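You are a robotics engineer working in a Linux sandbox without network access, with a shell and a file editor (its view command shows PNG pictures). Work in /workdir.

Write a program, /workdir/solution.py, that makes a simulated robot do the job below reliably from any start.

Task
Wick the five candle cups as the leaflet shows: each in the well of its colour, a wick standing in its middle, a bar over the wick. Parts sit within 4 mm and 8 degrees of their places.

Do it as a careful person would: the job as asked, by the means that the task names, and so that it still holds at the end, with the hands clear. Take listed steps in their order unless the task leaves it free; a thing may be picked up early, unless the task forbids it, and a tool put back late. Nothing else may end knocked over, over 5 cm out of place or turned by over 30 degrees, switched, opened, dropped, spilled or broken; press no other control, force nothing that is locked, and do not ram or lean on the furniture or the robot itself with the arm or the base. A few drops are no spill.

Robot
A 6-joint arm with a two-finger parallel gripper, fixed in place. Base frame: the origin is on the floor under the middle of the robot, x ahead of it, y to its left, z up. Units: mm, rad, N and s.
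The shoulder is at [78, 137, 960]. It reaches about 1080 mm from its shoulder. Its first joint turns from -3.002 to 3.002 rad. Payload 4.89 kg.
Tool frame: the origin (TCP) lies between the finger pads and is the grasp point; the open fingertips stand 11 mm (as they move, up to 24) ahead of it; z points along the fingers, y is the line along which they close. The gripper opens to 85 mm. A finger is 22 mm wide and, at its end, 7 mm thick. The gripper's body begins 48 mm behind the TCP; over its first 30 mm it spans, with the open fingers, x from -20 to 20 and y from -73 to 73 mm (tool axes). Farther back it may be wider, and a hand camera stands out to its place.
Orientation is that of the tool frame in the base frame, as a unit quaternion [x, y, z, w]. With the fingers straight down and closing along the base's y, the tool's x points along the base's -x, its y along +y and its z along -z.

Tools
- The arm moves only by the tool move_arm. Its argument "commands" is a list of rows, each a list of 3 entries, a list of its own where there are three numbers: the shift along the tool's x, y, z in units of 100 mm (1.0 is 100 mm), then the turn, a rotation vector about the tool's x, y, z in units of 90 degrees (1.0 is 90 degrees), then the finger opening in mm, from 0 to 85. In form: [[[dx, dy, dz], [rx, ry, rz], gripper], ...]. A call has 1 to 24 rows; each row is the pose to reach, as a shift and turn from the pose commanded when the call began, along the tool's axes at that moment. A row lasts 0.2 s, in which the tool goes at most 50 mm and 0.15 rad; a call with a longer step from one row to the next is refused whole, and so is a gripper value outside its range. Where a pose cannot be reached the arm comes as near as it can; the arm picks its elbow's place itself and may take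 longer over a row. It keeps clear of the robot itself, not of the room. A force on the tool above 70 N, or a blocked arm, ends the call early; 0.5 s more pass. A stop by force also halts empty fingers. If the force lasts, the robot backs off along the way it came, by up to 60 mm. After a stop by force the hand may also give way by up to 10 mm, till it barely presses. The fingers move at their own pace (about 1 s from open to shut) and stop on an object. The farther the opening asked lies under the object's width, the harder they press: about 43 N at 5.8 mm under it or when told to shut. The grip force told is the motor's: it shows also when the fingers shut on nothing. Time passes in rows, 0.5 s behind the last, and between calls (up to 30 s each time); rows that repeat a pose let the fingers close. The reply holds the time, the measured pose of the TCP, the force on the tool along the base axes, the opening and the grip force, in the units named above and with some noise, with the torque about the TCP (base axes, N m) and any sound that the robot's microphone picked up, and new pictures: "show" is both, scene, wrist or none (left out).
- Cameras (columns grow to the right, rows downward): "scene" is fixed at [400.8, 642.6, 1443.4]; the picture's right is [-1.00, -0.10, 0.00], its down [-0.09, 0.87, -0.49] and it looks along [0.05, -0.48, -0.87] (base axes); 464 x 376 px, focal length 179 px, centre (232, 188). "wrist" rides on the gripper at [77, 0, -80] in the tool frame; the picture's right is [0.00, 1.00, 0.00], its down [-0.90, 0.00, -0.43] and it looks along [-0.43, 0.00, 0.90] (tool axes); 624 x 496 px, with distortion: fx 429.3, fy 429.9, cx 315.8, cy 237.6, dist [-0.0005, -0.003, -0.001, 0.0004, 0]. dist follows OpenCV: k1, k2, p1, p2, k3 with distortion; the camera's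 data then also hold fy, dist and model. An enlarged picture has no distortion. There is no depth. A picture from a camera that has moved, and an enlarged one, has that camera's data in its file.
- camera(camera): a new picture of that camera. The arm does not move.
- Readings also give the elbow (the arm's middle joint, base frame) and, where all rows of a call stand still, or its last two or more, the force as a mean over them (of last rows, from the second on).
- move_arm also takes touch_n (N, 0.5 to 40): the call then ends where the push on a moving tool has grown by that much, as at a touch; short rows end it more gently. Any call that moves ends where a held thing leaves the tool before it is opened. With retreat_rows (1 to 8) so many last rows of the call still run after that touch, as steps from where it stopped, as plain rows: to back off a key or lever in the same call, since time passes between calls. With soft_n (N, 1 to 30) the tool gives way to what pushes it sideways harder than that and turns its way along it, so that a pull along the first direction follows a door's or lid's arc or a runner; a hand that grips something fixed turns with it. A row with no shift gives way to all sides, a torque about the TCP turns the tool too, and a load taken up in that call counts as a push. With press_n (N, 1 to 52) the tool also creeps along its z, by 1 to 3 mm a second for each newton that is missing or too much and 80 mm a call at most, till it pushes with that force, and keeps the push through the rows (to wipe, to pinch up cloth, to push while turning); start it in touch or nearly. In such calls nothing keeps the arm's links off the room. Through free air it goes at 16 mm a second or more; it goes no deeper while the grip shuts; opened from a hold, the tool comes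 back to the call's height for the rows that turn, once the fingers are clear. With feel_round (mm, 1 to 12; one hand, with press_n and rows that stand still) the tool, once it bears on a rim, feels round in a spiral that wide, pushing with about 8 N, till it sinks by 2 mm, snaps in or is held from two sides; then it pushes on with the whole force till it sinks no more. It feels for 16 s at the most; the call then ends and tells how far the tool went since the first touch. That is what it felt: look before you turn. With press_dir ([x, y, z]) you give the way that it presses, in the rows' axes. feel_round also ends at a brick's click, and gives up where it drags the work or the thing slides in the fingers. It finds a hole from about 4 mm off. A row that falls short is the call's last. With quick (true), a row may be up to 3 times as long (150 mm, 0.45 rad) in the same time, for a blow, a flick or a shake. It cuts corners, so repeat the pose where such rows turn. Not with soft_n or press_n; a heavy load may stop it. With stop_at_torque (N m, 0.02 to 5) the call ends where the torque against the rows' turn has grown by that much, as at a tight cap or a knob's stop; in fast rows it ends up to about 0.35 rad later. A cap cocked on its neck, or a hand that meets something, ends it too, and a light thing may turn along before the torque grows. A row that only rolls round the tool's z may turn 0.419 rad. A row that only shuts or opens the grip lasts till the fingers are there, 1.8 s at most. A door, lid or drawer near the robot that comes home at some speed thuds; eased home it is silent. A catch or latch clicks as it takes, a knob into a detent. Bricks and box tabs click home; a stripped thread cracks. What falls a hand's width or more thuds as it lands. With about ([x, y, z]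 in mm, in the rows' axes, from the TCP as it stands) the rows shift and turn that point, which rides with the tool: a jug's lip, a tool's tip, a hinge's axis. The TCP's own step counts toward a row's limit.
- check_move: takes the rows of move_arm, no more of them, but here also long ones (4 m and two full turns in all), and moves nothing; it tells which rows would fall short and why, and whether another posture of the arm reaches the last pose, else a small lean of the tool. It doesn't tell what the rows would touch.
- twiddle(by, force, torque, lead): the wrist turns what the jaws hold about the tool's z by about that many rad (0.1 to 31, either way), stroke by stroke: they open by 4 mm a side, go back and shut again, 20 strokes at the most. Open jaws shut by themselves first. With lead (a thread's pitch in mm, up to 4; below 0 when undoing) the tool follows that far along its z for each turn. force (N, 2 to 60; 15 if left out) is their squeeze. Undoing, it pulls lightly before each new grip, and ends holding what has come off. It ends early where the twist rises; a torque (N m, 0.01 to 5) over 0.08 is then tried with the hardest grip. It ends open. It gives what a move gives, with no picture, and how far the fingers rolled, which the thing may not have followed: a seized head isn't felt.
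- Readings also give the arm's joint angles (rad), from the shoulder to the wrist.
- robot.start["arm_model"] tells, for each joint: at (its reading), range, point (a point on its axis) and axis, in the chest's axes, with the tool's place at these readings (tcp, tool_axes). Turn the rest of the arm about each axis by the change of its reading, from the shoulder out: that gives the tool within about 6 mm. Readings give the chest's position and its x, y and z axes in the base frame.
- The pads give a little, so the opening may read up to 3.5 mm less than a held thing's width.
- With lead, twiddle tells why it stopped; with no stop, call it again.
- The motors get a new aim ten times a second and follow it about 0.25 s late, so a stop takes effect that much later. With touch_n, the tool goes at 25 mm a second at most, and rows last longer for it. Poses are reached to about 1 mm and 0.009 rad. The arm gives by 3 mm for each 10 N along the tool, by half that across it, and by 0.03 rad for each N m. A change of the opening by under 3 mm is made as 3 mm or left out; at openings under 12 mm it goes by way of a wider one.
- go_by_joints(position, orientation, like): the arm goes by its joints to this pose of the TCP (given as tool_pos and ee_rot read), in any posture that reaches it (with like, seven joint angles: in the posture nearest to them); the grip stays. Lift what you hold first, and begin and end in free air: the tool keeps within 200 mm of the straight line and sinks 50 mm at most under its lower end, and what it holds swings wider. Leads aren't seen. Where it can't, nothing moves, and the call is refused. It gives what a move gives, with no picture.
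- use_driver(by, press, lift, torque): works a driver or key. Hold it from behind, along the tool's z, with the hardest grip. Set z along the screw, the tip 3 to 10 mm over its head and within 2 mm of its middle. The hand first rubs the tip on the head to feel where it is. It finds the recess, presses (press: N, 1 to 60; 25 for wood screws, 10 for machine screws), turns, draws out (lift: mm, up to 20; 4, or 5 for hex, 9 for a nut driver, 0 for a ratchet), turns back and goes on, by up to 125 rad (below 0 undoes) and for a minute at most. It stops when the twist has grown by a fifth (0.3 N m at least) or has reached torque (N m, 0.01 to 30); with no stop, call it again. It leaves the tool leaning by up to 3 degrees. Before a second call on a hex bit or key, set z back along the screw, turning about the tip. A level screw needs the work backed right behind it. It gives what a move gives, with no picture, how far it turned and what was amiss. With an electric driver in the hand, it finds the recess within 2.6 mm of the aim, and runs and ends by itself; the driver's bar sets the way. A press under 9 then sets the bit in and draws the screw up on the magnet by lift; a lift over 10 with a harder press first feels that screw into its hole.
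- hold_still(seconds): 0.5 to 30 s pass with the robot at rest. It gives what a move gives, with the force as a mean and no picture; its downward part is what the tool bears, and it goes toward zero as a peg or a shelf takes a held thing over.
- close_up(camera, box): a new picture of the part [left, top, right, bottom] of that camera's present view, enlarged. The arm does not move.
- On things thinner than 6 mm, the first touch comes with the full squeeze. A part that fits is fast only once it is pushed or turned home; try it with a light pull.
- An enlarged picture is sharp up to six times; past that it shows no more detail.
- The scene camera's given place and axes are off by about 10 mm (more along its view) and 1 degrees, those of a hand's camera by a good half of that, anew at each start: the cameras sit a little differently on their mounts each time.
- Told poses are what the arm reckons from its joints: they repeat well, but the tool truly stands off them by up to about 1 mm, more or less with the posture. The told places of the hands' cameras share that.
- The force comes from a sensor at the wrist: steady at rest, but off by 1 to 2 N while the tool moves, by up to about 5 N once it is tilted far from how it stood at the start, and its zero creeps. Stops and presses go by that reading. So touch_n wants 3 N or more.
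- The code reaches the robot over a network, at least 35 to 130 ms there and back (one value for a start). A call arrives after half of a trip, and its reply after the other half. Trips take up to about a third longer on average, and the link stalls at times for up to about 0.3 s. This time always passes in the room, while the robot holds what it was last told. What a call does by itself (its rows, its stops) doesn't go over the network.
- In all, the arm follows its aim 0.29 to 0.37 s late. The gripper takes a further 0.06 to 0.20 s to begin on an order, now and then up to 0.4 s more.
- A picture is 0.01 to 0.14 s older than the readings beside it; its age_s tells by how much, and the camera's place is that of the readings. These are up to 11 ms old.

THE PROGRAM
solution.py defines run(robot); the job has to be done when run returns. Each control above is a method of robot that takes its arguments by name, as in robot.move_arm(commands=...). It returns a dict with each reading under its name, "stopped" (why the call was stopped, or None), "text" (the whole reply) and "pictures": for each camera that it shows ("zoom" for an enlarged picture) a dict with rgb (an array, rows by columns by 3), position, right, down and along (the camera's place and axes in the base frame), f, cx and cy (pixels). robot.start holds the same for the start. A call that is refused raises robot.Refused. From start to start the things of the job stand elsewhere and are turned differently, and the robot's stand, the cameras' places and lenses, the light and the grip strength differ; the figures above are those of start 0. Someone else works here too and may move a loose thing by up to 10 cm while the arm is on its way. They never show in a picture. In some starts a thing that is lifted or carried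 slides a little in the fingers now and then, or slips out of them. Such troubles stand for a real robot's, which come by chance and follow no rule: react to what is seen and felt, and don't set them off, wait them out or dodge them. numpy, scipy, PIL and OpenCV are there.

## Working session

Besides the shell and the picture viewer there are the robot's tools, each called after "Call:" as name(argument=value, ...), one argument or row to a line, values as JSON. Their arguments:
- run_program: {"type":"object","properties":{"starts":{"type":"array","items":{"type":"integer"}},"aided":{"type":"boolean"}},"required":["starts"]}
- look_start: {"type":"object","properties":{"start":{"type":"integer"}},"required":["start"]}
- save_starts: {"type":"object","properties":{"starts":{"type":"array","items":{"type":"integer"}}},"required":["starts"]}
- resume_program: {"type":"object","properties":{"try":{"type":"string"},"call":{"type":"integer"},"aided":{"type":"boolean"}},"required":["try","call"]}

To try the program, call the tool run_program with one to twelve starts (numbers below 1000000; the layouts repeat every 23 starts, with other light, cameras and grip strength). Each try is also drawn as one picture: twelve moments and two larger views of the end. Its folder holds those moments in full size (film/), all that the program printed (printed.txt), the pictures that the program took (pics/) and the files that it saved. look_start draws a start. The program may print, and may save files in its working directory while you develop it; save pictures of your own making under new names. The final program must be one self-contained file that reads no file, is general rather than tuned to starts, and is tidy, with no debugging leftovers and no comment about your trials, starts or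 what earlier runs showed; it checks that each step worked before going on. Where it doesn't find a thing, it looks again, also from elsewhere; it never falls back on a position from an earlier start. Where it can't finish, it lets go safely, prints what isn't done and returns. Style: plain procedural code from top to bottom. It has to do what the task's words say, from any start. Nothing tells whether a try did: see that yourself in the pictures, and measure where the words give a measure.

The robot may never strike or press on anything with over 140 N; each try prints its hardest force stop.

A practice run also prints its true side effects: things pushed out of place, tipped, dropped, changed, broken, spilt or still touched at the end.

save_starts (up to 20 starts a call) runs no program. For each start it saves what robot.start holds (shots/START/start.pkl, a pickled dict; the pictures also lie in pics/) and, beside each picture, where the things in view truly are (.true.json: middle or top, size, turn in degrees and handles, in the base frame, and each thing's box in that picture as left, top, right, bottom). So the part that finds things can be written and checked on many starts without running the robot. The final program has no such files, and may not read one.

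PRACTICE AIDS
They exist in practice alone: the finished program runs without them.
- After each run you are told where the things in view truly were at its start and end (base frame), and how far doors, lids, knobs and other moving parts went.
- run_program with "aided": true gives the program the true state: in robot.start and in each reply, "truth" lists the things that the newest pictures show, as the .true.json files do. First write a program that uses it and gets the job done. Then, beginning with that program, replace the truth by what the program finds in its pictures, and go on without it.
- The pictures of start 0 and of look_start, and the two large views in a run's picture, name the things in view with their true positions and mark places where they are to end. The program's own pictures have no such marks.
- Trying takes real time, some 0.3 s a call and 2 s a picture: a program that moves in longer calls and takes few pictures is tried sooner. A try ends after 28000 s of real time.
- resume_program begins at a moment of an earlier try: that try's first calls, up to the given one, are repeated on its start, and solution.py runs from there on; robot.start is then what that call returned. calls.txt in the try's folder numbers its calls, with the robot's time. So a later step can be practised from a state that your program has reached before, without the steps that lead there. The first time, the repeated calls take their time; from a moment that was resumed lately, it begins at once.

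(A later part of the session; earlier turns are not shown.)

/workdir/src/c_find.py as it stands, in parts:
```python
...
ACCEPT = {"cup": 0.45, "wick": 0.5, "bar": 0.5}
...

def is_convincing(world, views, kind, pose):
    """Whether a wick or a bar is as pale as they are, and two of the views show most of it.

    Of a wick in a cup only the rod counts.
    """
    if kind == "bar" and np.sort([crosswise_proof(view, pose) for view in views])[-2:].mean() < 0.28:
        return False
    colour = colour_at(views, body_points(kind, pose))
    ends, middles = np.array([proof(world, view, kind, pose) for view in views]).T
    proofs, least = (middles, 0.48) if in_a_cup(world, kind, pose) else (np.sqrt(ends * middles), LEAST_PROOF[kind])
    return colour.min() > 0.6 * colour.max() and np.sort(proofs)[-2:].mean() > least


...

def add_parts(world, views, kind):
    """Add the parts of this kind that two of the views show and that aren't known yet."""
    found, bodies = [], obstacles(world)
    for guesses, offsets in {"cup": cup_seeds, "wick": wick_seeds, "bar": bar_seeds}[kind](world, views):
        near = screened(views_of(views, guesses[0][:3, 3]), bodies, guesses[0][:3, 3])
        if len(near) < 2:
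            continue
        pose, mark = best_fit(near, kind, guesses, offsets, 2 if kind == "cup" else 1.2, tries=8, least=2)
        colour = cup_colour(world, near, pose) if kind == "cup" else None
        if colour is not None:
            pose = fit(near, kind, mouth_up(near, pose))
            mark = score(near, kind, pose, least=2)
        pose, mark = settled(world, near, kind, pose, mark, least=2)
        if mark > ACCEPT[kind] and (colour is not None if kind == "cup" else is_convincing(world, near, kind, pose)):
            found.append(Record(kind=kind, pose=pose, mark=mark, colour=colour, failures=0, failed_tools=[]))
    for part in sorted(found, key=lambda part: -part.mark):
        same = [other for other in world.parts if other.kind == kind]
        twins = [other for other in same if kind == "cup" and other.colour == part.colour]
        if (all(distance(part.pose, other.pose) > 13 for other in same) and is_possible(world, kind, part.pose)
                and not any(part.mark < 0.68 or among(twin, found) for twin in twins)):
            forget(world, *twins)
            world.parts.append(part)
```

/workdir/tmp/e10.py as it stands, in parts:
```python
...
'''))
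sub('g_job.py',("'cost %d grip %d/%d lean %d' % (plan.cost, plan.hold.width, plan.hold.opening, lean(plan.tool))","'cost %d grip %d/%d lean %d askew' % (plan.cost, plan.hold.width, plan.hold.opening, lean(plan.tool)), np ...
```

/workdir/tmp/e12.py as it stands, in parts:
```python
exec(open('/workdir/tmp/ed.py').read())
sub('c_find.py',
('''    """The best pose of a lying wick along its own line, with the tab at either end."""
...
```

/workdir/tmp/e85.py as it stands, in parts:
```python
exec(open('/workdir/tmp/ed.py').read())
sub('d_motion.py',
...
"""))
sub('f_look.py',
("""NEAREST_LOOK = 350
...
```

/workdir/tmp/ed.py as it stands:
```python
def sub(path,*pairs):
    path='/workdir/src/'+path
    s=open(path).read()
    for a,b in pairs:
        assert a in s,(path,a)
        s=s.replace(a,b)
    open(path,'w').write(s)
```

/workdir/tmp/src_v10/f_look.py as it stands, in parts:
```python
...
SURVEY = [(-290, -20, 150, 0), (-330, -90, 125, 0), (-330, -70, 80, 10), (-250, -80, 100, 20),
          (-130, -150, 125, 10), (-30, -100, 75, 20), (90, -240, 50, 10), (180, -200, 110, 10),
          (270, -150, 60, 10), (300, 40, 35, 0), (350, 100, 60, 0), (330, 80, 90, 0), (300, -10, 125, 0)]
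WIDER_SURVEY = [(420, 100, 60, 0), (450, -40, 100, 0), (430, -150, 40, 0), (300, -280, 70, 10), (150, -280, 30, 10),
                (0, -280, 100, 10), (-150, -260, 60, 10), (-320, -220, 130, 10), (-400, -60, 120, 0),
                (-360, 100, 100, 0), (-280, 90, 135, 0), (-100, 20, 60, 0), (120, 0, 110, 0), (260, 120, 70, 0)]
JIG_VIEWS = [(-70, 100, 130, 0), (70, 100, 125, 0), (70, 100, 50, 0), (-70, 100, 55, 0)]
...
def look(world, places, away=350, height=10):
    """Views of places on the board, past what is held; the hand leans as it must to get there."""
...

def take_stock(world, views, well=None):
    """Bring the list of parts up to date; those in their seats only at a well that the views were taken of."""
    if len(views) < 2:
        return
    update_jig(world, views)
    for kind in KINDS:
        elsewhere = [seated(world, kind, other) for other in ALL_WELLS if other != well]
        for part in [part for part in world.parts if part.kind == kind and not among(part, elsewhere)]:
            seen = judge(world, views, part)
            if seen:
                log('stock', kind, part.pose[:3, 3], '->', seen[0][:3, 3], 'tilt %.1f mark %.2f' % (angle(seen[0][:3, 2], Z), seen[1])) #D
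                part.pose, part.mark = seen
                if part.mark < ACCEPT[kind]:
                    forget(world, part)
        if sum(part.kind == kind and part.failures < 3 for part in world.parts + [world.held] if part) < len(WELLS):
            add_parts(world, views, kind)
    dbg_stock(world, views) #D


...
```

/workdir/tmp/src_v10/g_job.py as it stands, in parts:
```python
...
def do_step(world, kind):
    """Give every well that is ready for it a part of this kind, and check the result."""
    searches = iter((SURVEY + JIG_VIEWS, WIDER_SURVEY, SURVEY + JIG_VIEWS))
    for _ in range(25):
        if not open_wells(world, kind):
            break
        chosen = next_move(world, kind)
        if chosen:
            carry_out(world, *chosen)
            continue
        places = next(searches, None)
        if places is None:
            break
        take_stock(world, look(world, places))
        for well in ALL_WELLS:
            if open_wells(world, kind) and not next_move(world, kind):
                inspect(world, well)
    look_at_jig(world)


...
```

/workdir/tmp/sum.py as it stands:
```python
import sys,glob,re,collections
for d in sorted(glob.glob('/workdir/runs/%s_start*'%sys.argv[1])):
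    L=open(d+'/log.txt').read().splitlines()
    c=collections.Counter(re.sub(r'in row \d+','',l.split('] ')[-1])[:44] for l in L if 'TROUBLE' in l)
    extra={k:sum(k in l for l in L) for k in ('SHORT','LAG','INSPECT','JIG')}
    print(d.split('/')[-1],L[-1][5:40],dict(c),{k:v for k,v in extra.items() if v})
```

```bash
cd /workdir && grep 209 tmp/t91.out; grep 'parts:' runs/035_start209/log.txt | cut -c1-420 | head -8; ls runs/035_start209 | grep -v '^d0\|^s0' | head
```

```text
035_start209 16 views 17 loose 5 found 5 extra [] 85s
035_start209 70 views 5 loose 5 found 1 extra [] 50s
035_start209 129 views 5 loose 5 found 1 extra [] 51s
035_start209 161 views 3 loose 3 found 3 extra [] 46s
035_start209 173 views 3 loose 3 found 1 extra [] 44s
035_start209 208 views 6 loose 0 found 3 extra [([539.0, 744.0, 753.0], 0.75), ([558.0, 650.0, 764.0], 0.61), ([552.0, 687.0, 762.0], 0.58)] 62s
  16    46s parts: c1(248,525,776 t0 0.83) c3(17,500,776 t0 0.79) c4(-164,551,776 t0 0.72) c2(38,612,776 t0 0.71) c0(-128,656,776 t0 0.63) w(437,497,788 t0 0.81) w(478,551,788 t0 0.80) w(508,496,788 t0 0.79) w(420,440,779 t0 0.78) w(418,550,788 t0 0.78) b(457,608,762 t0 0.84) b(557,609,761 t0 0.78) b(538,740,753 t0 0.75) b(457,658,761 t0 0.74) b(468,759,751 t5 0.64)
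  70   189s parts: w(437,497,788 t0 0.81) w(478,551,788 t0 0.80) w(508,496,788 t0 0.79) w(420,440,779 t0 0.78) w(418,550,788 t0 0.78) b(457,608,762 t0 0.84) b(557,609,761 t0 0.78) b(538,740,753 t0 0.75) b(457,658,761 t0 0.74) b(468,759,750 t5 0.63) c0(62,728,789 t0 0.63) c1(135,729,789 t0 0.83) c2(207,729,789 t0 0.71) c3(279,729,789 t0 0.79) c4(351,730,789 t0 0.72)
 129   311s parts: b(457,608,762 t0 0.84) b(557,609,761 t0 0.78) b(538,740,753 t0 0.75) b(457,658,761 t0 0.74) b(468,760,750 t4 0.63) c0(62,728,789 t0 0.63) c1(135,729,789 t0 0.83) c2(207,729,789 t0 0.71) c3(279,729,789 t0 0.79) c4(351,730,789 t0 0.72) w(61,730,808 t0 0.78) w(134,729,808 t0 0.80) w(208,729,808 t0 0.81) w(278,730,808 t0 0.79) w(350,731,808 t0 0.78)
 161   380s parts: b(538,740,754 t0 0.77) b(468,759,751 t5 0.69) c0(62,728,789 t0 0.63) c1(135,729,789 t0 0.83) c2(207,729,789 t0 0.71) c3(279,729,789 t0 0.79) c4(351,730,789 t0 0.72) w(61,730,808 t0 0.78) w(134,729,808 t0 0.80) w(208,729,808 t0 0.81) w(278,730,808 t0 0.79) w(350,731,808 t0 0.78) b(63,728,818 t0 0.74) b(135,728,818 t0 0.84) b(555,642,766 t179 0.79)
 173   428s parts: b(538,740,754 t0 0.77) b(468,759,751 t5 0.69) c0(62,728,789 t0 0.63) c1(135,729,789 t0 0.83) c2(207,729,789 t0 0.71) c3(279,729,789 t0 0.79) c4(351,730,789 t0 0.72) w(61,730,808 t0 0.78) w(134,729,808 t0 0.80) w(208,729,808 t0 0.81) w(278,730,808 t0 0.79) w(350,731,808 t0 0.78) b(63,728,818 t0 0.74) b(135,728,818 t0 0.84) b(298,537,755 t90 0.65)
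 208   509s parts: c0(62,728,789 t0 0.63) c1(135,729,789 t0 0.83) c2(207,729,789 t0 0.71) c3(279,729,789 t0 0.79) c4(351,730,789 t0 0.72) w(61,730,808 t0 0.78) w(134,729,808 t0 0.80) w(208,729,808 t0 0.81) w(278,730,808 t0 0.79) w(350,731,808 t0 0.78) b(63,728,818 t0 0.74) b(135,728,818 t0 0.84) b(206,729,818 t0 0.69) b(279,729,818 t0 0.77) b(349,731,818 t0 0.65)
calls.txt
film
film.png
log.txt
pics
printed.txt
solution.py
```

View /workdir/runs/035_start209/d0208_stock.jpg

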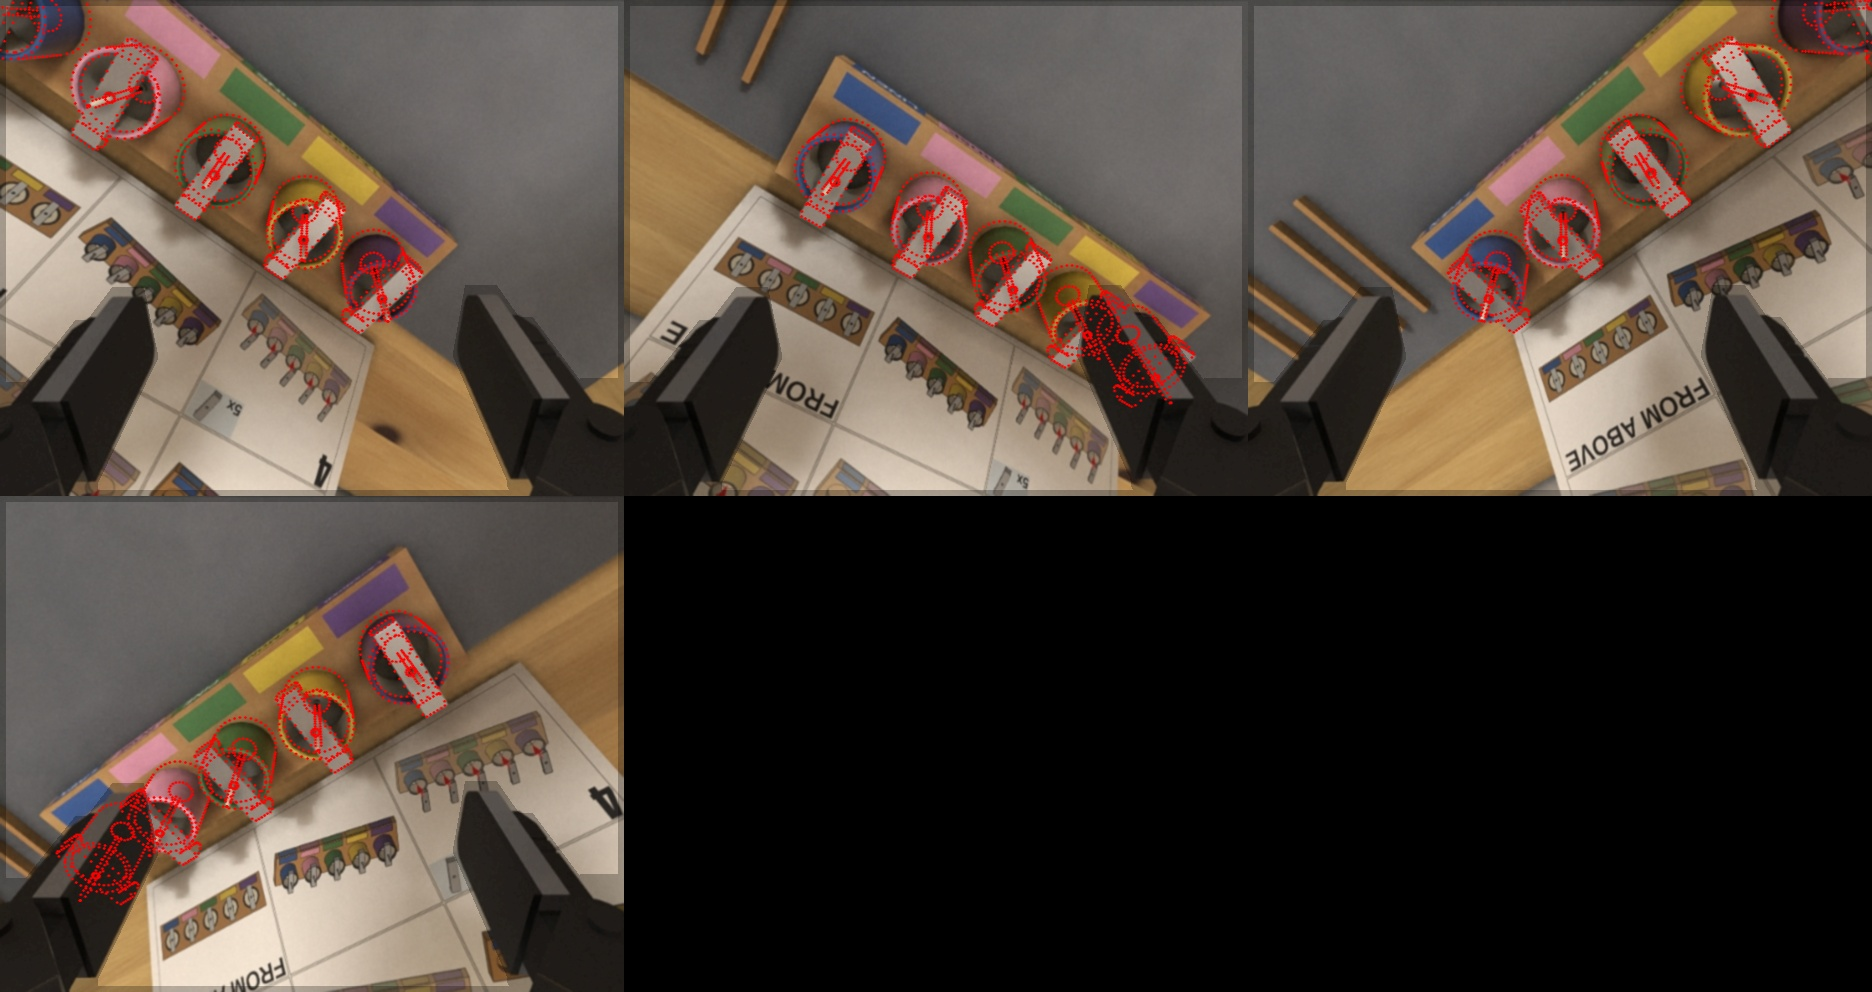

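```bash
cd /workdir && python - <<'E'
exec(open('/workdir/tmp/ed.py').read())
sub('c_find.py',
('def is_convincing(world, views, kind, pose):','def is_convincing(world, views, kind, pose, strictness):'),
('[-2:].mean() < 0.28:','[-2:].mean() < 0.28 * strictness:'),
('np.sort(proofs)[-2:].mean() > least','np.sort(proofs)[-2:].mean() > least * strictness'),
('def add_parts(world, views, kind):','def add_parts(world, views, kind, strictness):'),
('''        if mark > ACCEPT[kind] and (colour is not None if kind == "cup" else is_convincing(world, near, kind, pose)):
''','''        if mark > ACCEPT[kind] * strictness and (
                colour is not None if kind == "cup" else is_convincing(world, near, kind, pose, strictness)):
'''))
sub('f_look.py',
('def take_stock(world, views, well=None):','def take_stock(world, views, well=None, strictness=1):'),
('add_parts(world, views, kind)','add_parts(world, views, kind, strictness)'))
sub('g_job.py',
('''    """Give every well that is ready for it a part of this kind, and check the result."""
    searches = iter((SURVEY + JIG_VIEWS, WIDER_SURVEY, SURVEY + JIG_VIEWS))
''','''    """Give every well that is ready for it a part of this kind, and check the result.

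    The last search for a missing part also takes up faint finds, which the view before the grip then tests.
    """
    searches = [(SURVEY + JIG_VIEWS, 1), (WIDER_SURVEY, 1), (SURVEY + JIG_VIEWS, 0.85)]
'''),
('''        places = next(searches, None)
        if places is None:
            break
        take_stock(world, look(world, places))
''','''        if not searches:
            break
        places, strictness = searches.pop(0)
        take_stock(world, look(world, places), strictness=strictness)
'''))
E
python tmp/build.py && python -c "import ast;ast.parse(open('solution.py').read())"
```

```text
1992 lines
```

Call:
run_program(
  starts=[277,278,279,280,281,282,283,284,285,286,287,288],
)

```text
start 277: the program ran to its end; ended at 476 s after 199 calls; force stops 0; side effects: none; picture: runs/036_start277/film.png
truly, at the start (base frame, mm): pouring jig middle [301.0, 719.0, 762.0], turned -179.0 degrees; candle cup middle [221.0, 555.0, 776.0], turned 161.0 degrees; tabbed wick middle [440.0, 431.0, 780.0], turned -19.0 degrees; centring bar middle [536.0, 611.0, 763.0], turned 28.0 degrees; candle cup middle [-10.0, 526.0, 776.0], turned 90.0 degrees; centring bar middle [675.0, 626.0, 763.0], turned 24.0 degrees; candle cup middle [22.0, 636.0, 776.0], turned 46.0 degrees; tabbed wick middle [605.0, 507.0, 789.0], turned 0.0 degrees; centring bar middle [636.0, 753.0, 755.0], turned -8.0 degrees; candle cup middle [-64.0, 644.0, 776.0], turned -156.0 degrees; centring bar middle [635.0, 686.0, 763.0], turned 176.0 degrees; candle cup middle [331.0, 521.0, 776.0], turned 52.0 degrees; tabbed wick middle [575.0, 562.0, 789.0], turned 0.0 degrees; centring bar middle [563.0, 757.0, 755.0], turned 71.0 degrees; blue t-shirt middle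 [-272.0, 410.0, 777.0], its own corners (two of the hem, then the upper outer ends) [[-230.0, 392.0, 748.0], [-296.0, 397.0, 747.0], [-363.0, 393.0, 747.0], [-217.0, 454.0, 747.0]], the middle of its top edge [-311.0, 421.0, 782.0], 20% lying open; ironing tray middle [-280.0, 400.0, 765.0], turned 0.0 degrees
truly, at the end (base frame, mm): pouring jig middle [301.0, 719.0, 762.0], turned -179.0 degrees; candle cup middle [445.0, 714.0, 790.0], turned 123.0 degrees; tabbed wick middle [445.0, 714.0, 809.0], turned 12.0 degrees; centring bar middle [158.0, 707.0, 820.0], turned 90.0 degrees; candle cup middle [373.0, 712.0, 790.0], turned 36.0 degrees; tabbed wick middle [300.0, 712.0, 809.0], turned 31.0 degrees; centring bar middle [372.0, 713.0, 820.0], turned 90.0 degrees; candle cup middle [300.0, 712.0, 790.0], turned -13.0 degrees; tabbed wick middle [372.0, 713.0, 809.0], turned 31.0 degrees; centring bar middle [445.0, 714.0, 820.0], turned 91.0 degrees; candle cup middle [230.0, 709.0, 790.0], turned -145.0 degrees; tabbed wick middle [157.0, 708.0, 809.0], turned 31.0 degrees; centring bar middle [230.0, 709.0, 820.0], turned -89.0 degrees; candle cup middle [158.0, 707.0, 790.0], turned 78.0 degrees; tabbed wick middle [229.0, 710.0, 809.0], turned 31.0 degrees; centring bar middle [300.0, 712.0, 820.0], turned 91.0 degrees
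end t=476 undone []

start 278: the program ran to its end; ended at 436 s after 187 calls; force stops 0; side effects: none; picture: runs/036_start278/film.png
truly, at the start (base frame, mm): pouring jig middle [208.0, 723.0, 762.0], turned 0.0 degrees; candle cup middle [-128.0, 659.0, 776.0], turned 52.0 degrees; tabbed wick middle [421.0, 442.0, 780.0], turned -171.0 degrees; centring bar middle [458.0, 610.0, 763.0], turned 0.0 degrees; candle cup middle [249.0, 527.0, 776.0], turned 41.0 degrees; tabbed wick middle [438.0, 499.0, 789.0], turned 64.0 degrees; centring bar middle [558.0, 611.0, 763.0], turned 0.0 degrees; candle cup middle [39.0, 614.0, 776.0], turned -146.0 degrees; tabbed wick middle [509.0, 497.0, 789.0], turned 0.0 degrees; centring bar middle [458.0, 660.0, 763.0], turned 0.0 degrees; candle cup middle [18.0, 503.0, 776.0], turned -31.0 degrees; tabbed wick middle [419.0, 552.0, 789.0], turned 0.0 degrees; centring bar middle [540.0, 742.0, 755.0], turned -21.0 degrees; candle cup middle [-164.0, 554.0, 776.0], turned -72.0 degrees; tabbed wick middle [479.0, 552.0, 789.0], turned 0.0 degrees; centring bar middle [469.0, 761.0, 752.0], turned -112.0 degrees
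truly, at the end (base frame, mm): pouring jig middle [208.0, 723.0, 762.0], turned 0.0 degrees; candle cup middle [64.0, 730.0, 790.0], turned 42.0 degrees; tabbed wick middle [351.0, 732.0, 809.0], turned -151.0 degrees; centring bar middle [134.0, 732.0, 820.0], turned 90.0 degrees; candle cup middle [135.0, 731.0, 790.0], turned 82.0 degrees; tabbed wick middle [209.0, 731.0, 809.0], turned 94.0 degrees; centring bar middle [208.0, 731.0, 820.0], turned 90.0 degrees; candle cup middle [209.0, 730.0, 790.0], turned -126.0 degrees; tabbed wick middle [279.0, 733.0, 809.0], turned 19.0 degrees; centring bar middle [64.0, 730.0, 820.0], turned 90.0 degrees; candle cup middle [279.0, 732.0, 790.0], turned -11.0 degrees; tabbed wick middle [63.0, 731.0, 809.0], turned 40.0 degrees; centring bar middle [352.0, 731.0, 820.0], turned -90.0 degrees; candle cup middle [352.0, 731.0, 790.0], turned -151.0 degrees; tabbed wick middle [135.0, 732.0, 809.0], turned 30.0 degrees; centring bar middle [279.0, 732.0, 820.0], turned -90.0 degrees
end t=436 undone []

start 279: the program ran to its end; ended at 523 s after 219 calls; force stops 0; side effects: none; picture: runs/036_start279/film.png
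truly, at the start (base frame, mm): pouring jig middle [205.0, 684.0, 762.0], turned 0.0 degrees; candle cup middle [-23.0, 447.0, 776.0], turned 81.0 degrees; centring bar middle [428.0, 585.0, 761.0], turned 48.0 degrees; candle cup middle [-61.0, 572.0, 776.0], turned -63.0 degrees; centring bar middle [555.0, 570.0, 763.0], turned 0.0 degrees; candle cup middle [-169.0, 564.0, 776.0], turned 39.0 degrees; centring bar middle [490.0, 735.0, 752.0], turned -145.0 degrees; candle cup middle [-137.0, 476.0, 776.0], turned -119.0 degrees; centring bar middle [555.0, 608.0, 763.0], turned -165.0 degrees; candle cup middle [173.0, 475.0, 776.0], turned 165.0 degrees; centring bar middle [455.0, 670.0, 763.0], turned 0.0 degrees
truly, at the end (base frame, mm): pouring jig middle [205.0, 684.0, 762.0], turned 0.0 degrees; candle cup middle [61.0, 692.0, 790.0], turned 81.0 degrees; tabbed wick middle [349.0, 692.0, 809.0], turned -167.0 degrees; centring bar middle [134.0, 692.0, 820.0], turned 90.0 degrees; candle cup middle [133.0, 692.0, 790.0], turned -60.0 degrees; tabbed wick middle [205.0, 693.0, 809.0], turned 29.0 degrees; centring bar middle [278.0, 691.0, 820.0], turned 90.0 degrees; candle cup middle [205.0, 692.0, 790.0], turned 40.0 degrees; tabbed wick middle [277.0, 692.0, 809.0], turned 176.0 degrees; centring bar middle [349.0, 692.0, 820.0], turned -90.0 degrees; candle cup middle [277.0, 691.0, 790.0], turned -119.0 degrees; tabbed wick middle [61.0, 693.0, 809.0], turned 38.0 degrees; centring bar middle [205.0, 692.0, 820.0], turned -90.0 degrees; candle cup middle [349.0, 692.0, 790.0], turned 125.0 degrees; tabbed wick middle [133.0, 692.0, 809.0], turned 23.0 degrees; centring bar middle [61.0, 692.0, 820.0], turned 90.0 degrees
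Looking again: stopped in row 5: the held thing left the tool; the commanded pose is now the measured one
Looking again: stopped in row 4: the held thing left the tool; the commanded pose is now the measured one
end t=523 undone []

start 280: the program ran to its end; ended at 446 s after 185 calls; force stops 0; side effects: none; picture: runs/036_start280/film.png
truly, at the start (base frame, mm): pouring jig middle [186.0, 674.0, 762.0], turned 0.0 degrees; candle cup middle [-80.0, 467.0, 776.0], turned 3.0 degrees; tabbed wick middle [345.0, 433.0, 789.0], turned -43.0 degrees; centring bar middle [436.0, 560.0, 763.0], turned 0.0 degrees; candle cup middle [-192.0, 429.0, 776.0], turned 125.0 degrees; tabbed wick middle [426.0, 447.0, 789.0], turned 0.0 degrees; centring bar middle [536.0, 560.0, 763.0], turned 0.0 degrees; candle cup middle [218.0, 445.0, 776.0], turned 172.0 degrees; tabbed wick middle [486.0, 447.0, 789.0], turned 0.0 degrees; centring bar middle [436.0, 610.0, 763.0], turned 0.0 degrees; candle cup middle [-180.0, 606.0, 776.0], turned -104.0 degrees; tabbed wick middle [396.0, 502.0, 789.0], turned 0.0 degrees; centring bar middle [573.0, 673.0, 755.0], turned 100.0 degrees; candle cup middle [-9.0, 563.0, 776.0], turned 129.0 degrees; tabbed wick middle [456.0, 502.0, 789.0], turned 0.0 degrees; centring bar middle [498.0, 713.0, 755.0], turned -147.0 degrees
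truly, at the end (base frame, mm): pouring jig middle [186.0, 674.0, 762.0], turned 0.0 degrees; candle cup middle [42.0, 683.0, 790.0], turned -6.0 degrees; tabbed wick middle [114.0, 683.0, 809.0], turned -2.0 degrees; centring bar middle [114.0, 682.0, 820.0], turned 90.0 degrees; candle cup middle [114.0, 683.0, 790.0], turned 124.0 degrees; tabbed wick middle [258.0, 683.0, 809.0], turned 19.0 degrees; centring bar middle [186.0, 684.0, 820.0], turned 89.0 degrees; candle cup middle [186.0, 683.0, 790.0], turned -139.0 degrees; tabbed wick middle [330.0, 682.0, 809.0], turned 30.0 degrees; centring bar middle [43.0, 683.0, 820.0], turned 90.0 degrees; candle cup middle [258.0, 682.0, 790.0], turned -104.0 degrees; tabbed wick middle [42.0, 684.0, 809.0], turned 40.0 degrees; centring bar middle [330.0, 682.0, 820.0], turned 91.0 degrees; candle cup middle [330.0, 682.0, 790.0], turned 69.0 degrees; tabbed wick middle [186.0, 684.0, 809.0], turned 30.0 degrees; centring bar middle [258.0, 683.0, 820.0], turned -90.0 degrees
end t=446 undone []

start 281: the program ran to its end; ended at 519 s after 212 calls; force stops 0; side effects: none; picture: runs/036_start281/film.png
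truly, at the start (base frame, mm): pouring jig middle [205.0, 684.0, 762.0], turned 0.0 degrees; candle cup middle [-47.0, 563.0, 776.0], turned -170.0 degrees; tabbed wick middle [309.0, 391.0, 780.0], turned 136.0 degrees; centring bar middle [455.0, 570.0, 763.0], turned 0.0 degrees; candle cup middle [-179.0, 518.0, 776.0], turned 143.0 degrees; tabbed wick middle [445.0, 457.0, 789.0], turned 0.0 degrees; centring bar middle [555.0, 570.0, 763.0], turned 0.0 degrees; candle cup middle [8.0, 441.0, 776.0], turned 106.0 degrees; tabbed wick middle [505.0, 457.0, 789.0], turned 0.0 degrees; centring bar middle [455.0, 620.0, 763.0], turned 0.0 degrees; candle cup middle [-160.0, 423.0, 774.0], turned -165.0 degrees; tabbed wick middle [415.0, 537.0, 789.0], turned -1.0 degrees; centring bar middle [624.0, 636.0, 752.0], turned -33.0 degrees; candle cup middle [158.0, 490.0, 776.0], turned 77.0 degrees; tabbed wick middle [475.0, 512.0, 789.0], turned 0.0 degrees; centring bar middle [487.0, 681.0, 761.0], turned 153.0 degrees
truly, at the end (base frame, mm): pouring jig middle [205.0, 684.0, 762.0], turned 0.0 degrees; candle cup middle [61.0, 692.0, 790.0], turned -179.0 degrees; tabbed wick middle [348.0, 692.0, 809.0], turned 158.0 degrees; centring bar middle [133.0, 692.0, 820.0], turned 90.0 degrees; candle cup middle [133.0, 692.0, 790.0], turned 137.0 degrees; tabbed wick middle [205.0, 692.0, 809.0], turned 30.0 degrees; centring bar middle [204.0, 691.0, 820.0], turned 90.0 degrees; candle cup middle [205.0, 692.0, 790.0], turned 126.0 degrees; tabbed wick middle [277.0, 693.0, 809.0], turned 58.0 degrees; centring bar middle [60.0, 691.0, 820.0], turned 90.0 degrees; candle cup middle [277.0, 693.0, 790.0], turned 154.0 degrees; tabbed wick middle [61.0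, 692.0, 809.0], turned 40.0 degrees; centring bar middle [277.0, 693.0, 820.0], turned -90.0 degrees; candle cup middle [349.0, 692.0, 790.0], turned 37.0 degrees; tabbed wick middle [133.0, 692.0, 809.0], turned 30.0 degrees; centring bar middle [349.0, 692.0, 820.0], turned 90.0 degrees
Looking again: stopped in row 4: the held thing left the tool; the commanded pose is now the measured one
end t=519 undone []

start 282: the program ran to its end; ended at 486 s after 208 calls; force stops 0; side effects: none; picture: runs/036_start282/film.png
truly, at the start (base frame, mm): pouring jig middle [205.0, 684.0, 762.0], turned 0.0 degrees; candle cup middle [-107.0, 520.0, 776.0], turned 86.0 degrees; tabbed wick middle [335.0, 337.0, 780.0], turned -160.0 degrees; centring bar middle [455.0, 570.0, 763.0], turned 0.0 degrees; candle cup middle [109.0, 418.0, 773.0], turned 152.0 degrees; tabbed wick middle [445.0, 457.0, 789.0], turned 0.0 degrees; centring bar middle [555.0, 570.0, 763.0], turned 0.0 degrees; candle cup middle [245.0, 469.0, 776.0], turned 173.0 degrees; tabbed wick middle [505.0, 457.0, 789.0], turned 0.0 degrees; centring bar middle [455.0, 620.0, 763.0], turned 0.0 degrees; candle cup middle [-177.0, 522.0, 776.0], turned 1.0 degrees; tabbed wick middle [415.0, 512.0, 789.0], turned 0.0 degrees; centring bar middle [616.0, 663.0, 755.0], turned -59.0 degrees; candle cup middle [126.0, 550.0, 776.0], turned 120.0 degrees; tabbed wick middle [475.0, 512.0, 789.0], turned 0.0 degrees; centring bar middle [495.0, 689.0, 757.0], turned -53.0 degrees
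truly, at the end (base frame, mm): pouring jig middle [205.0, 684.0, 762.0], turned 0.0 degrees; candle cup middle [60.0, 693.0, 790.0], turned 66.0 degrees; tabbed wick middle [349.0, 693.0, 809.0], turned -130.0 degrees; centring bar middle [132.0, 692.0, 820.0], turned 90.0 degrees; candle cup middle [132.0, 692.0, 790.0], turned -160.0 degrees; tabbed wick middle [132.0, 692.0, 809.0], turned 30.0 degrees; centring bar middle [205.0, 692.0, 820.0], turned 90.0 degrees; candle cup middle [205.0, 691.0, 790.0], turned -130.0 degrees; tabbed wick middle [276.0, 693.0, 809.0], turned 29.0 degrees; centring bar middle [59.0, 693.0, 820.0], turned 90.0 degrees; candle cup middle [277.0, 692.0, 790.0], turned -10.0 degrees; tabbed wick middle [60.0, 693.0, 809.0], turned 40.0 degrees; centring bar middle [276.0, 692.0, 820.0], turned -90.0 degrees; candle cup middle [349.0, 692.0, 790.0], turned 70.0 degrees; tabbed wick middle [205.0, 692.0, 809.0], turned 32.0 degrees; centring bar middle [349.0, 692.0, 820.0], turned 88.0 degrees
Looking again: stopped in row 6: the held thing left the tool; the commanded pose is now the measured one
end t=486 undone []

start 283: the program ran to its end; ended at 488 s after 207 calls; force stops 0; side effects: none; picture: runs/036_start283/film.png
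truly, at the start (base frame, mm): pouring jig middle [355.0, 684.0, 762.0], turned 0.0 degrees; candle cup middle [46.0, 613.0, 776.0], turned 3.0 degrees; tabbed wick middle [476.0, 378.0, 746.0], turned 23.0 degrees; centring bar middle [605.0, 570.0, 763.0], turned 0.0 degrees; candle cup middle [280.0, 480.0, 776.0], turned -27.0 degrees; tabbed wick middle [595.0, 457.0, 789.0], turned 0.0 degrees; centring bar middle [705.0, 570.0, 763.0], turned 0.0 degrees; candle cup middle [214.0, 582.0, 776.0], turned 95.0 degrees; tabbed wick middle [655.0, 457.0, 789.0], turned 0.0 degrees; centring bar middle [646.0, 745.0, 751.0], turned -63.0 degrees; candle cup middle [33.0, 463.0, 776.0], turned -60.0 degrees; tabbed wick middle [565.0, 512.0, 789.0], turned 0.0 degrees; centring bar middle [728.0, 717.0, 755.0], turned -170.0 degrees; candle cup middle [134.0, 444.0, 776.0], turned 98.0 degrees; tabbed wick middle [625.0, 512.0, 789.0], turned 0.0 degrees; centring bar middle [630.0, 623.0, 762.0], turned -10.0 degrees
truly, at the end (base frame, mm): pouring jig middle [355.0, 684.0, 762.0], turned 0.0 degrees; candle cup middle [212.0, 691.0, 790.0], turned -5.0 degrees; tabbed wick middle [499.0, 692.0, 809.0], turned 106.0 degrees; centring bar middle [212.0, 690.0, 820.0], turned 90.0 degrees; candle cup middle [284.0, 692.0, 790.0], turned 20.0 degrees; tabbed wick middle [355.0, 692.0, 809.0], turned 60.0 degrees; centring bar middle [355.0, 691.0, 820.0], turned 90.0 degrees; candle cup middle [355.0, 692.0, 790.0], turned 54.0 degrees; tabbed wick middle [427.0, 692.0, 809.0], turned 21.0 degrees; centring bar middle [427.0, 692.0, 820.0], turned -90.0 degrees; candle cup middle [427.0, 692.0, 790.0], turned -119.0 degrees; tabbed wick middle [211.0, 691.0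, 809.0], turned 40.0 degrees; centring bar middle [499.0, 691.0, 820.0], turned -90.0 degrees; candle cup middle [499.0, 691.0, 790.0], turned 58.0 degrees; tabbed wick middle [284.0, 693.0, 809.0], turned 7.0 degrees; centring bar middle [284.0, 692.0, 820.0], turned 90.0 degrees
Looking again: a cup isn't where it was
end t=488 undone []

start 284: the program ran to its end; ended at 425 s after 187 calls; force stops 0; side effects: none; picture: runs/036_start284/film.png
truly, at the start (base frame, mm): pouring jig middle [305.0, 684.0, 762.0], turned 0.0 degrees; candle cup middle [-60.0, 554.0, 776.0], turned -97.0 degrees; centring bar middle [555.0, 570.0, 763.0], turned 0.0 degrees; candle cup middle [133.0, 558.0, 776.0], turned -132.0 degrees; centring bar middle [655.0, 570.0, 763.0], turned 0.0 degrees; candle cup middle [273.0, 521.0, 776.0], turned 146.0 degrees; centring bar middle [555.0, 620.0, 763.0], turned 0.0 degrees; candle cup middle [15.0, 485.0, 776.0], turned 0.0 degrees; centring bar middle [655.0, 620.0, 763.0], turned 0.0 degrees; candle cup middle [43.0, 566.0, 776.0], turned 126.0 degrees; centring bar middle [644.0, 739.0, 751.0], turned 157.0 degrees
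truly, at the end (base frame, mm): pouring jig middle [305.0, 684.0, 762.0], turned 0.0 degrees; candle cup middle [161.0, 691.0, 790.0], turned -117.0 degrees; tabbed wick middle [377.0, 692.0, 809.0], turned 170.0 degrees; centring bar middle [234.0, 691.0, 820.0], turned 90.0 degrees; candle cup middle [233.0, 691.0, 790.0], turned -102.0 degrees; tabbed wick middle [306.0, 692.0, 809.0], turned 110.0 degrees; centring bar middle [377.0, 691.0, 820.0], turned 90.0 degrees; candle cup middle [306.0, 692.0, 790.0], turned 117.0 degrees; tabbed wick middle [449.0, 693.0, 809.0], turned 153.0 degrees; centring bar middle [162.0, 691.0, 820.0], turned 90.0 degrees; candle cup middle [377.0, 691.0, 790.0], turned -60.0 degrees; tabbed wick middle [162.0, 692.0, 809.0], turned 30.0 degrees; centring bar middle [306.0, 692.0, 820.0], turned 90.0 degrees; candle cup middle [449.0, 692.0, 790.0], turned 66.0 degrees; tabbed wick middle [234.0, 691.0, 809.0], turned 150.0 degrees; centring bar middle [449.0, 692.0, 820.0], turned 90.0 degrees
end t=426 undone []

start 285: the program ran to its end; ended at 478 s after 202 calls; force stops 0; side effects: none; picture: runs/036_start285/film.png
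truly, at the start (base frame, mm): pouring jig middle [205.0, 684.0, 762.0], turned 0.0 degrees; candle cup middle [-9.0, 568.0, 776.0], turned 88.0 degrees; tabbed wick middle [376.0, 374.0, 780.0], turned 42.0 degrees; centring bar middle [455.0, 570.0, 763.0], turned 0.0 degrees; candle cup middle [142.0, 485.0, 776.0], turned -156.0 degrees; tabbed wick middle [445.0, 457.0, 789.0], turned 0.0 degrees; centring bar middle [555.0, 570.0, 763.0], turned 0.0 degrees; candle cup middle [-102.0, 437.0, 776.0], turned 81.0 degrees; tabbed wick middle [531.0, 451.0, 789.0], turned -20.0 degrees; centring bar middle [455.0, 620.0, 763.0], turned 0.0 degrees; candle cup middle [-5.0, 471.0, 776.0], turned -145.0 degrees; tabbed wick middle [415.0, 512.0, 789.0], turned 0.0 degrees; centring bar middle [582.0, 711.0, 757.0], turned 116.0 degrees; candle cup middle [-147.0, 598.0, 776.0], turned -78.0 degrees; tabbed wick middle [475.0, 512.0, 789.0], turned 0.0 degrees; centring bar middle [465.0, 733.0, 755.0], turned -12.0 degrees
truly, at the end (base frame, mm): pouring jig middle [205.0, 684.0, 762.0], turned 0.0 degrees; candle cup middle [62.0, 692.0, 790.0], turned 91.0 degrees; tabbed wick middle [349.0, 692.0, 809.0], turned 72.0 degrees; centring bar middle [134.0, 692.0, 820.0], turned 90.0 degrees; candle cup middle [134.0, 693.0, 790.0], turned -116.0 degrees; tabbed wick middle [205.0, 692.0, 809.0], turned 30.0 degrees; centring bar middle [277.0, 691.0, 820.0], turned 90.0 degrees; candle cup middle [205.0, 692.0, 790.0], turned 91.0 degrees; tabbed wick middle [277.0, 692.0, 809.0], turned 11.0 degrees; centring bar middle [62.0, 691.0, 820.0], turned 90.0 degrees; candle cup middle [277.0, 691.0, 790.0], turned -125.0 degrees; tabbed wick middle [61.0,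 692.0, 809.0], turned 39.0 degrees; centring bar middle [349.0, 691.0, 820.0], turned -90.0 degrees; candle cup middle [350.0, 692.0, 790.0], turned -158.0 degrees; tabbed wick middle [134.0, 693.0, 809.0], turned 30.0 degrees; centring bar middle [205.0, 691.0, 820.0], turned -90.0 degrees
end t=478 undone []

start 286: the program ran to its end; ended at 608 s after 245 calls; force stops 0; side effects: none; picture: runs/036_start286/film.png
truly, at the start (base frame, mm): pouring jig middle [355.0, 734.0, 762.0], turned 0.0 degrees; candle cup middle [4.0, 622.0, 776.0], turned 171.0 degrees; tabbed wick middle [512.0, 494.0, 789.0], turned 57.0 degrees; centring bar middle [605.0, 620.0, 763.0], turned 0.0 degrees; candle cup middle [359.0, 567.0, 776.0], turned -60.0 degrees; tabbed wick middle [595.0, 507.0, 789.0], turned 0.0 degrees; centring bar middle [705.0, 620.0, 763.0], turned 0.0 degrees; candle cup middle [278.0, 557.0, 776.0], turned 75.0 degrees; tabbed wick middle [655.0, 507.0, 789.0], turned 0.0 degrees; centring bar middle [678.0, 793.0, 751.0], turned 114.0 degrees; candle cup middle [42.0, 516.0, 776.0], turned -154.0 degrees; tabbed wick middle [565.0, 562.0, 789.0], turned 0.0 degrees; centring bar middle [758.0, 753.0, 755.0], turned -147.0 degrees; candle cup middle [149.0, 496.0, 776.0], turned 72.0 degrees; tabbed wick middle [625.0, 562.0, 789.0], turned 0.0 degrees; centring bar middle [637.0, 696.0, 761.0], turned -28.0 degrees
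truly, at the end (base frame, mm): pouring jig middle [355.0, 734.0, 762.0], turned 0.0 degrees; candle cup middle [211.0, 741.0, 790.0], turned 161.0 degrees; tabbed wick middle [282.0, 743.0, 809.0], turned 86.0 degrees; centring bar middle [211.0, 742.0, 820.0], turned 89.0 degrees; candle cup middle [283.0, 742.0, 790.0], turned -13.0 degrees; tabbed wick middle [426.0, 742.0, 809.0], turned 87.0 degrees; centring bar middle [282.0, 742.0, 820.0], turned 90.0 degrees; candle cup middle [354.0, 742.0, 790.0], turned 45.0 degrees; tabbed wick middle [497.0, 742.0, 809.0], turned 100.0 degrees; centring bar middle [353.0, 742.0, 820.0], turned 90.0 degrees; candle cup middle [426.0, 742.0, 790.0], turned 151.0 degrees; tabbed wick middle [211.0, 742.0, 809.0], turned 30.0 degrees; centring bar middle [426.0, 742.0, 820.0], turned -90.0 degrees; candle cup middle [498.0, 742.0, 790.0], turned 32.0 degrees; tabbed wick middle [354.0, 743.0, 809.0], turned 31.0 degrees; centring bar middle [498.0, 742.0, 820.0], turned 90.0 degrees
Looking again: a cup isn't where it was
Looking again: stopped in row 5: the held thing left the tool; the commanded pose is now the measured one
Looking again: a bar isn't where it was
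Looking again: stopped in row 6: the held thing left the tool; the commanded pose is now the measured one
end t=608 undone []

start 287: the program ran to its end; ended at 482 s after 210 calls; force stops 0; side effects: none; picture: runs/036_start287/film.png
truly, at the start (base frame, mm): pouring jig middle [129.0, 669.0, 762.0], turned 0.0 degrees; candle cup middle [75.0, 516.0, 776.0], turned -134.0 degrees; centring bar middle [380.0, 556.0, 763.0], turned 0.0 degrees; candle cup middle [32.0, 427.0, 776.0], turned 162.0 degrees; centring bar middle [480.0, 556.0, 763.0], turned 0.0 degrees; candle cup middle [-130.0, 600.0, 776.0], turned 36.0 degrees; tabbed wick middle [430.0, 443.0, 789.0], turned 0.0 degrees; centring bar middle [379.0, 606.0, 763.0], turned 0.0 degrees; candle cup middle [-28.0, 509.0, 776.0], turned -130.0 degrees; centring bar middle [529.0, 683.0, 755.0], turned -103.0 degrees; candle cup middle [-247.0, 438.0, 776.0], turned -125.0 degrees; tabbed wick middle [400.0, 498.0, 789.0], turned 0.0 degrees; centring bar middle [446.0, 709.0, 753.0], turned -43.0 degrees
truly, at the end (base frame, mm): pouring jig middle [129.0, 669.0, 762.0], turned 0.0 degrees; candle cup middle [-14.0, 675.0, 790.0], turned -124.0 degrees; tabbed wick middle [274.0, 678.0, 809.0], turned 135.0 degrees; centring bar middle [59.0, 677.0, 820.0], turned 91.0 degrees; candle cup middle [58.0, 676.0, 790.0], turned -168.0 degrees; tabbed wick middle [130.0, 677.0, 809.0], turned 29.0 degrees; centring bar middle [130.0, 677.0, 820.0], turned 90.0 degrees; candle cup middle [130.0, 676.0, 790.0], turned 46.0 degrees; tabbed wick middle [201.0, 677.0, 809.0], turned 30.0 degrees; centring bar middle [-14.0, 676.0, 820.0], turned 91.0 degrees; candle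 cup middle [202.0, 677.0, 790.0], turned -109.0 degrees; tabbed wick middle [-15.0, 675.0, 809.0], turned 41.0 degrees; centring bar middle [273.0, 677.0, 820.0], turned -90.0 degrees; candle cup middle [273.0, 677.0, 790.0], turned -135.0 degrees; tabbed wick middle [58.0, 677.0, 809.0], turned 38.0 degrees; centring bar middle [202.0, 677.0, 820.0], turned -90.0 degrees
Looking again: stopped in row 4: the held thing left the tool; the commanded pose is now the measured one
Looking again: stopped in row 4: the held thing left the tool; the commanded pose is now the measured one
end t=482 undone []

start 288: the program ran to its end; ended at 487 s after 201 calls; force stops 0; side effects: none; picture: runs/036_start288/film.png
truly, at the start (base frame, mm): pouring jig middle [255.0, 684.0, 762.0], turned 0.0 degrees; candle cup middle [146.0, 492.0, 776.0], turned 50.0 degrees; tabbed wick middle [430.0, 375.0, 746.0], turned 172.0 degrees; centring bar middle [505.0, 570.0, 763.0], turned 0.0 degrees; candle cup middle [235.0, 521.0, 776.0], turned 17.0 degrees; tabbed wick middle [495.0, 457.0, 789.0], turned 0.0 degrees; centring bar middle [634.0, 566.0, 761.0], turned -142.0 degrees; candle cup middle [-85.0, 649.0, 776.0], turned -164.0 degrees; tabbed wick middle [555.0, 457.0, 789.0], turned 0.0 degrees; centring bar middle [505.0, 620.0, 763.0], turned 0.0 degrees; candle cup middle [-89.0, 500.0, 776.0], turned 126.0 degrees; tabbed wick middle [465.0, 512.0, 789.0], turned 0.0 degrees; centring bar middle [629.0, 697.0, 758.0], turned 174.0 degrees; candle cup middle [-14.0, 599.0, 776.0], turned 179.0 degrees; tabbed wick middle [540.0, 498.0, 789.0], turned 88.0 degrees; centring bar middle [573.0, 740.0, 751.0], turned -13.0 degrees
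truly, at the end (base frame, mm): pouring jig middle [255.0, 684.0, 762.0], turned 0.0 degrees; candle cup middle [112.0, 692.0, 790.0], turned 60.0 degrees; tabbed wick middle [399.0, 693.0, 809.0], turned 14.0 degrees; centring bar middle [183.0, 692.0, 820.0], turned 90.0 degrees; candle cup middle [183.0, 692.0, 790.0], turned 57.0 degrees; tabbed wick middle [183.0, 693.0, 809.0], turned 40.0 degrees; centring bar middle [256.0, 691.0, 820.0], turned -90.0 degrees; candle cup middle [256.0, 691.0, 790.0], turned -154.0 degrees; tabbed wick middle [327.0, 692.0, 809.0], turned 30.0 degrees; centring bar middle [111.0, 691.0, 820.0], turned 90.0 degrees; candle cup middle [327.0, 691.0, 790.0], turned 56.0 degrees; tabbed wick middle [112.0, 692.0, 809.0], turned 39.0 degrees; centring bar middle [327.0, 692.0, 820.0], turned -91.0 degrees; candle cup middle [399.0, 692.0, 790.0], turned 118.0 degrees; tabbed wick middle [256.0, 692.0, 809.0], turned 118.0 degrees; centring bar middle [399.0, 693.0, 820.0], turned -90.0 degrees
end t=487 undone []
```

View /workdir/runs/036_start277/film.png

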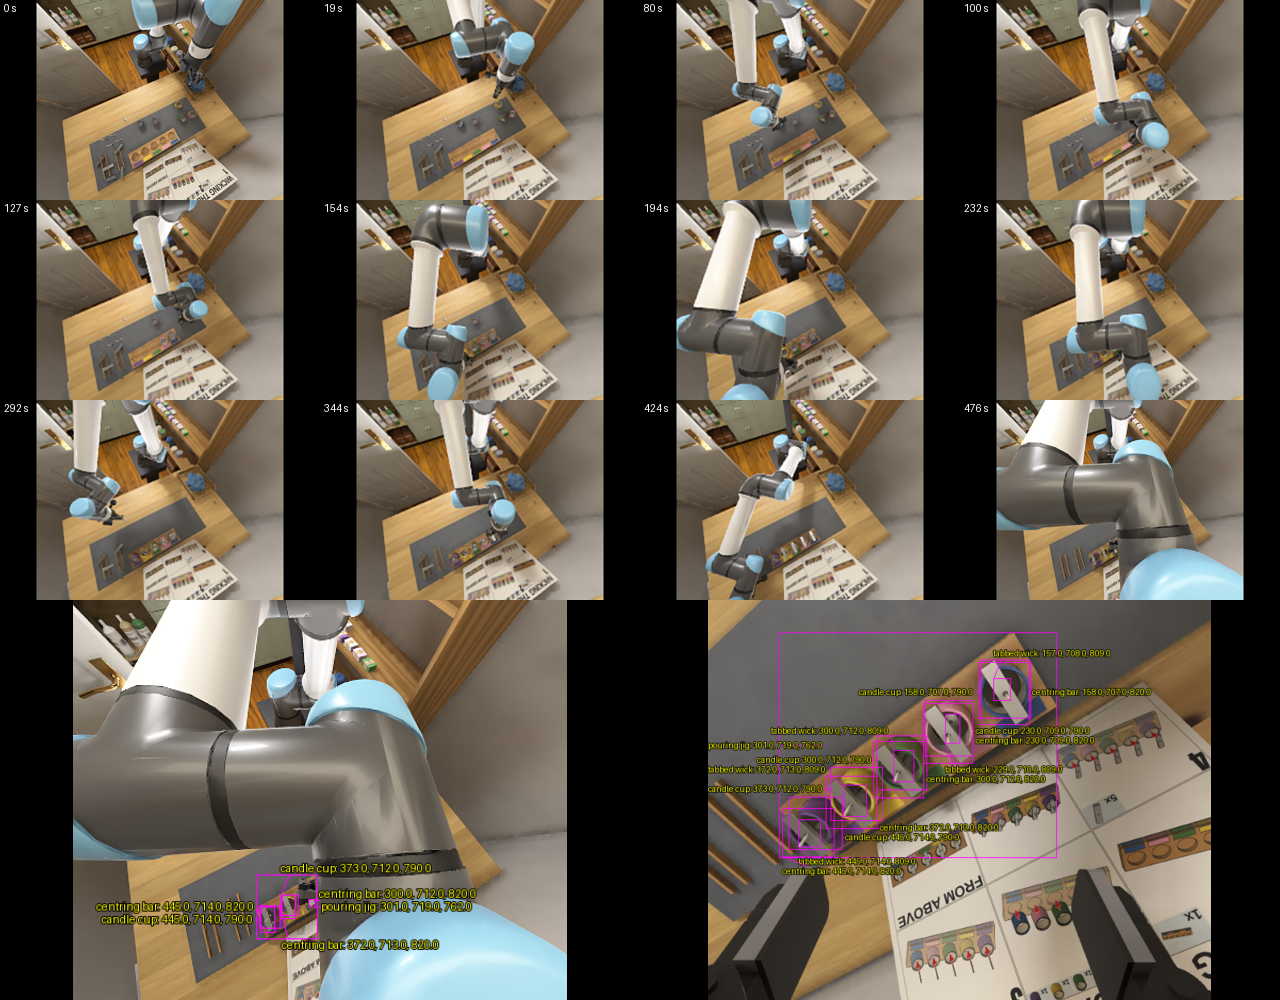

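```bash
cd /workdir && python tmp/sum.py 036 | cut -c1-260
```

```text
036_start277   476s END undone [] cpu 74 MB 318 {} {}
036_start278   436s END undone [] cpu 75 MB 321 {} {}
036_start279   523s END undone [] cpu 82 MB 324 {'stopped : the held thing left the tool; the ': 2} {}
036_start280   446s END undone [] cpu 66 MB 320 {} {}
036_start281   519s END undone [] cpu 86 MB 322 {'stopped : the held thing left the tool; the ': 1} {}
036_start282   486s END undone [] cpu 82 MB 319 {'stopped : the held thing left the tool; the ': 1} {}
036_start283   488s END undone [] cpu 77 MB 314 {"a cup isn't where it was": 1} {}
036_start284   426s END undone [] cpu 76 MB 318 {} {}
036_start285   478s END undone [] cpu 76 MB 324 {} {}
036_start286   608s END undone [] cpu 105 MB 317 {"a cup isn't where it was": 1, 'stopped : the held thing left the tool; the ': 2, "a bar isn't where it was": 1} {'INSPECT': 1}
036_start287   482s END undone [] cpu 77 MB 318 {'stopped : the held thing left the tool; the ': 2} {}
036_start288   487s END undone [] cpu 74 MB 317 {} {}
```

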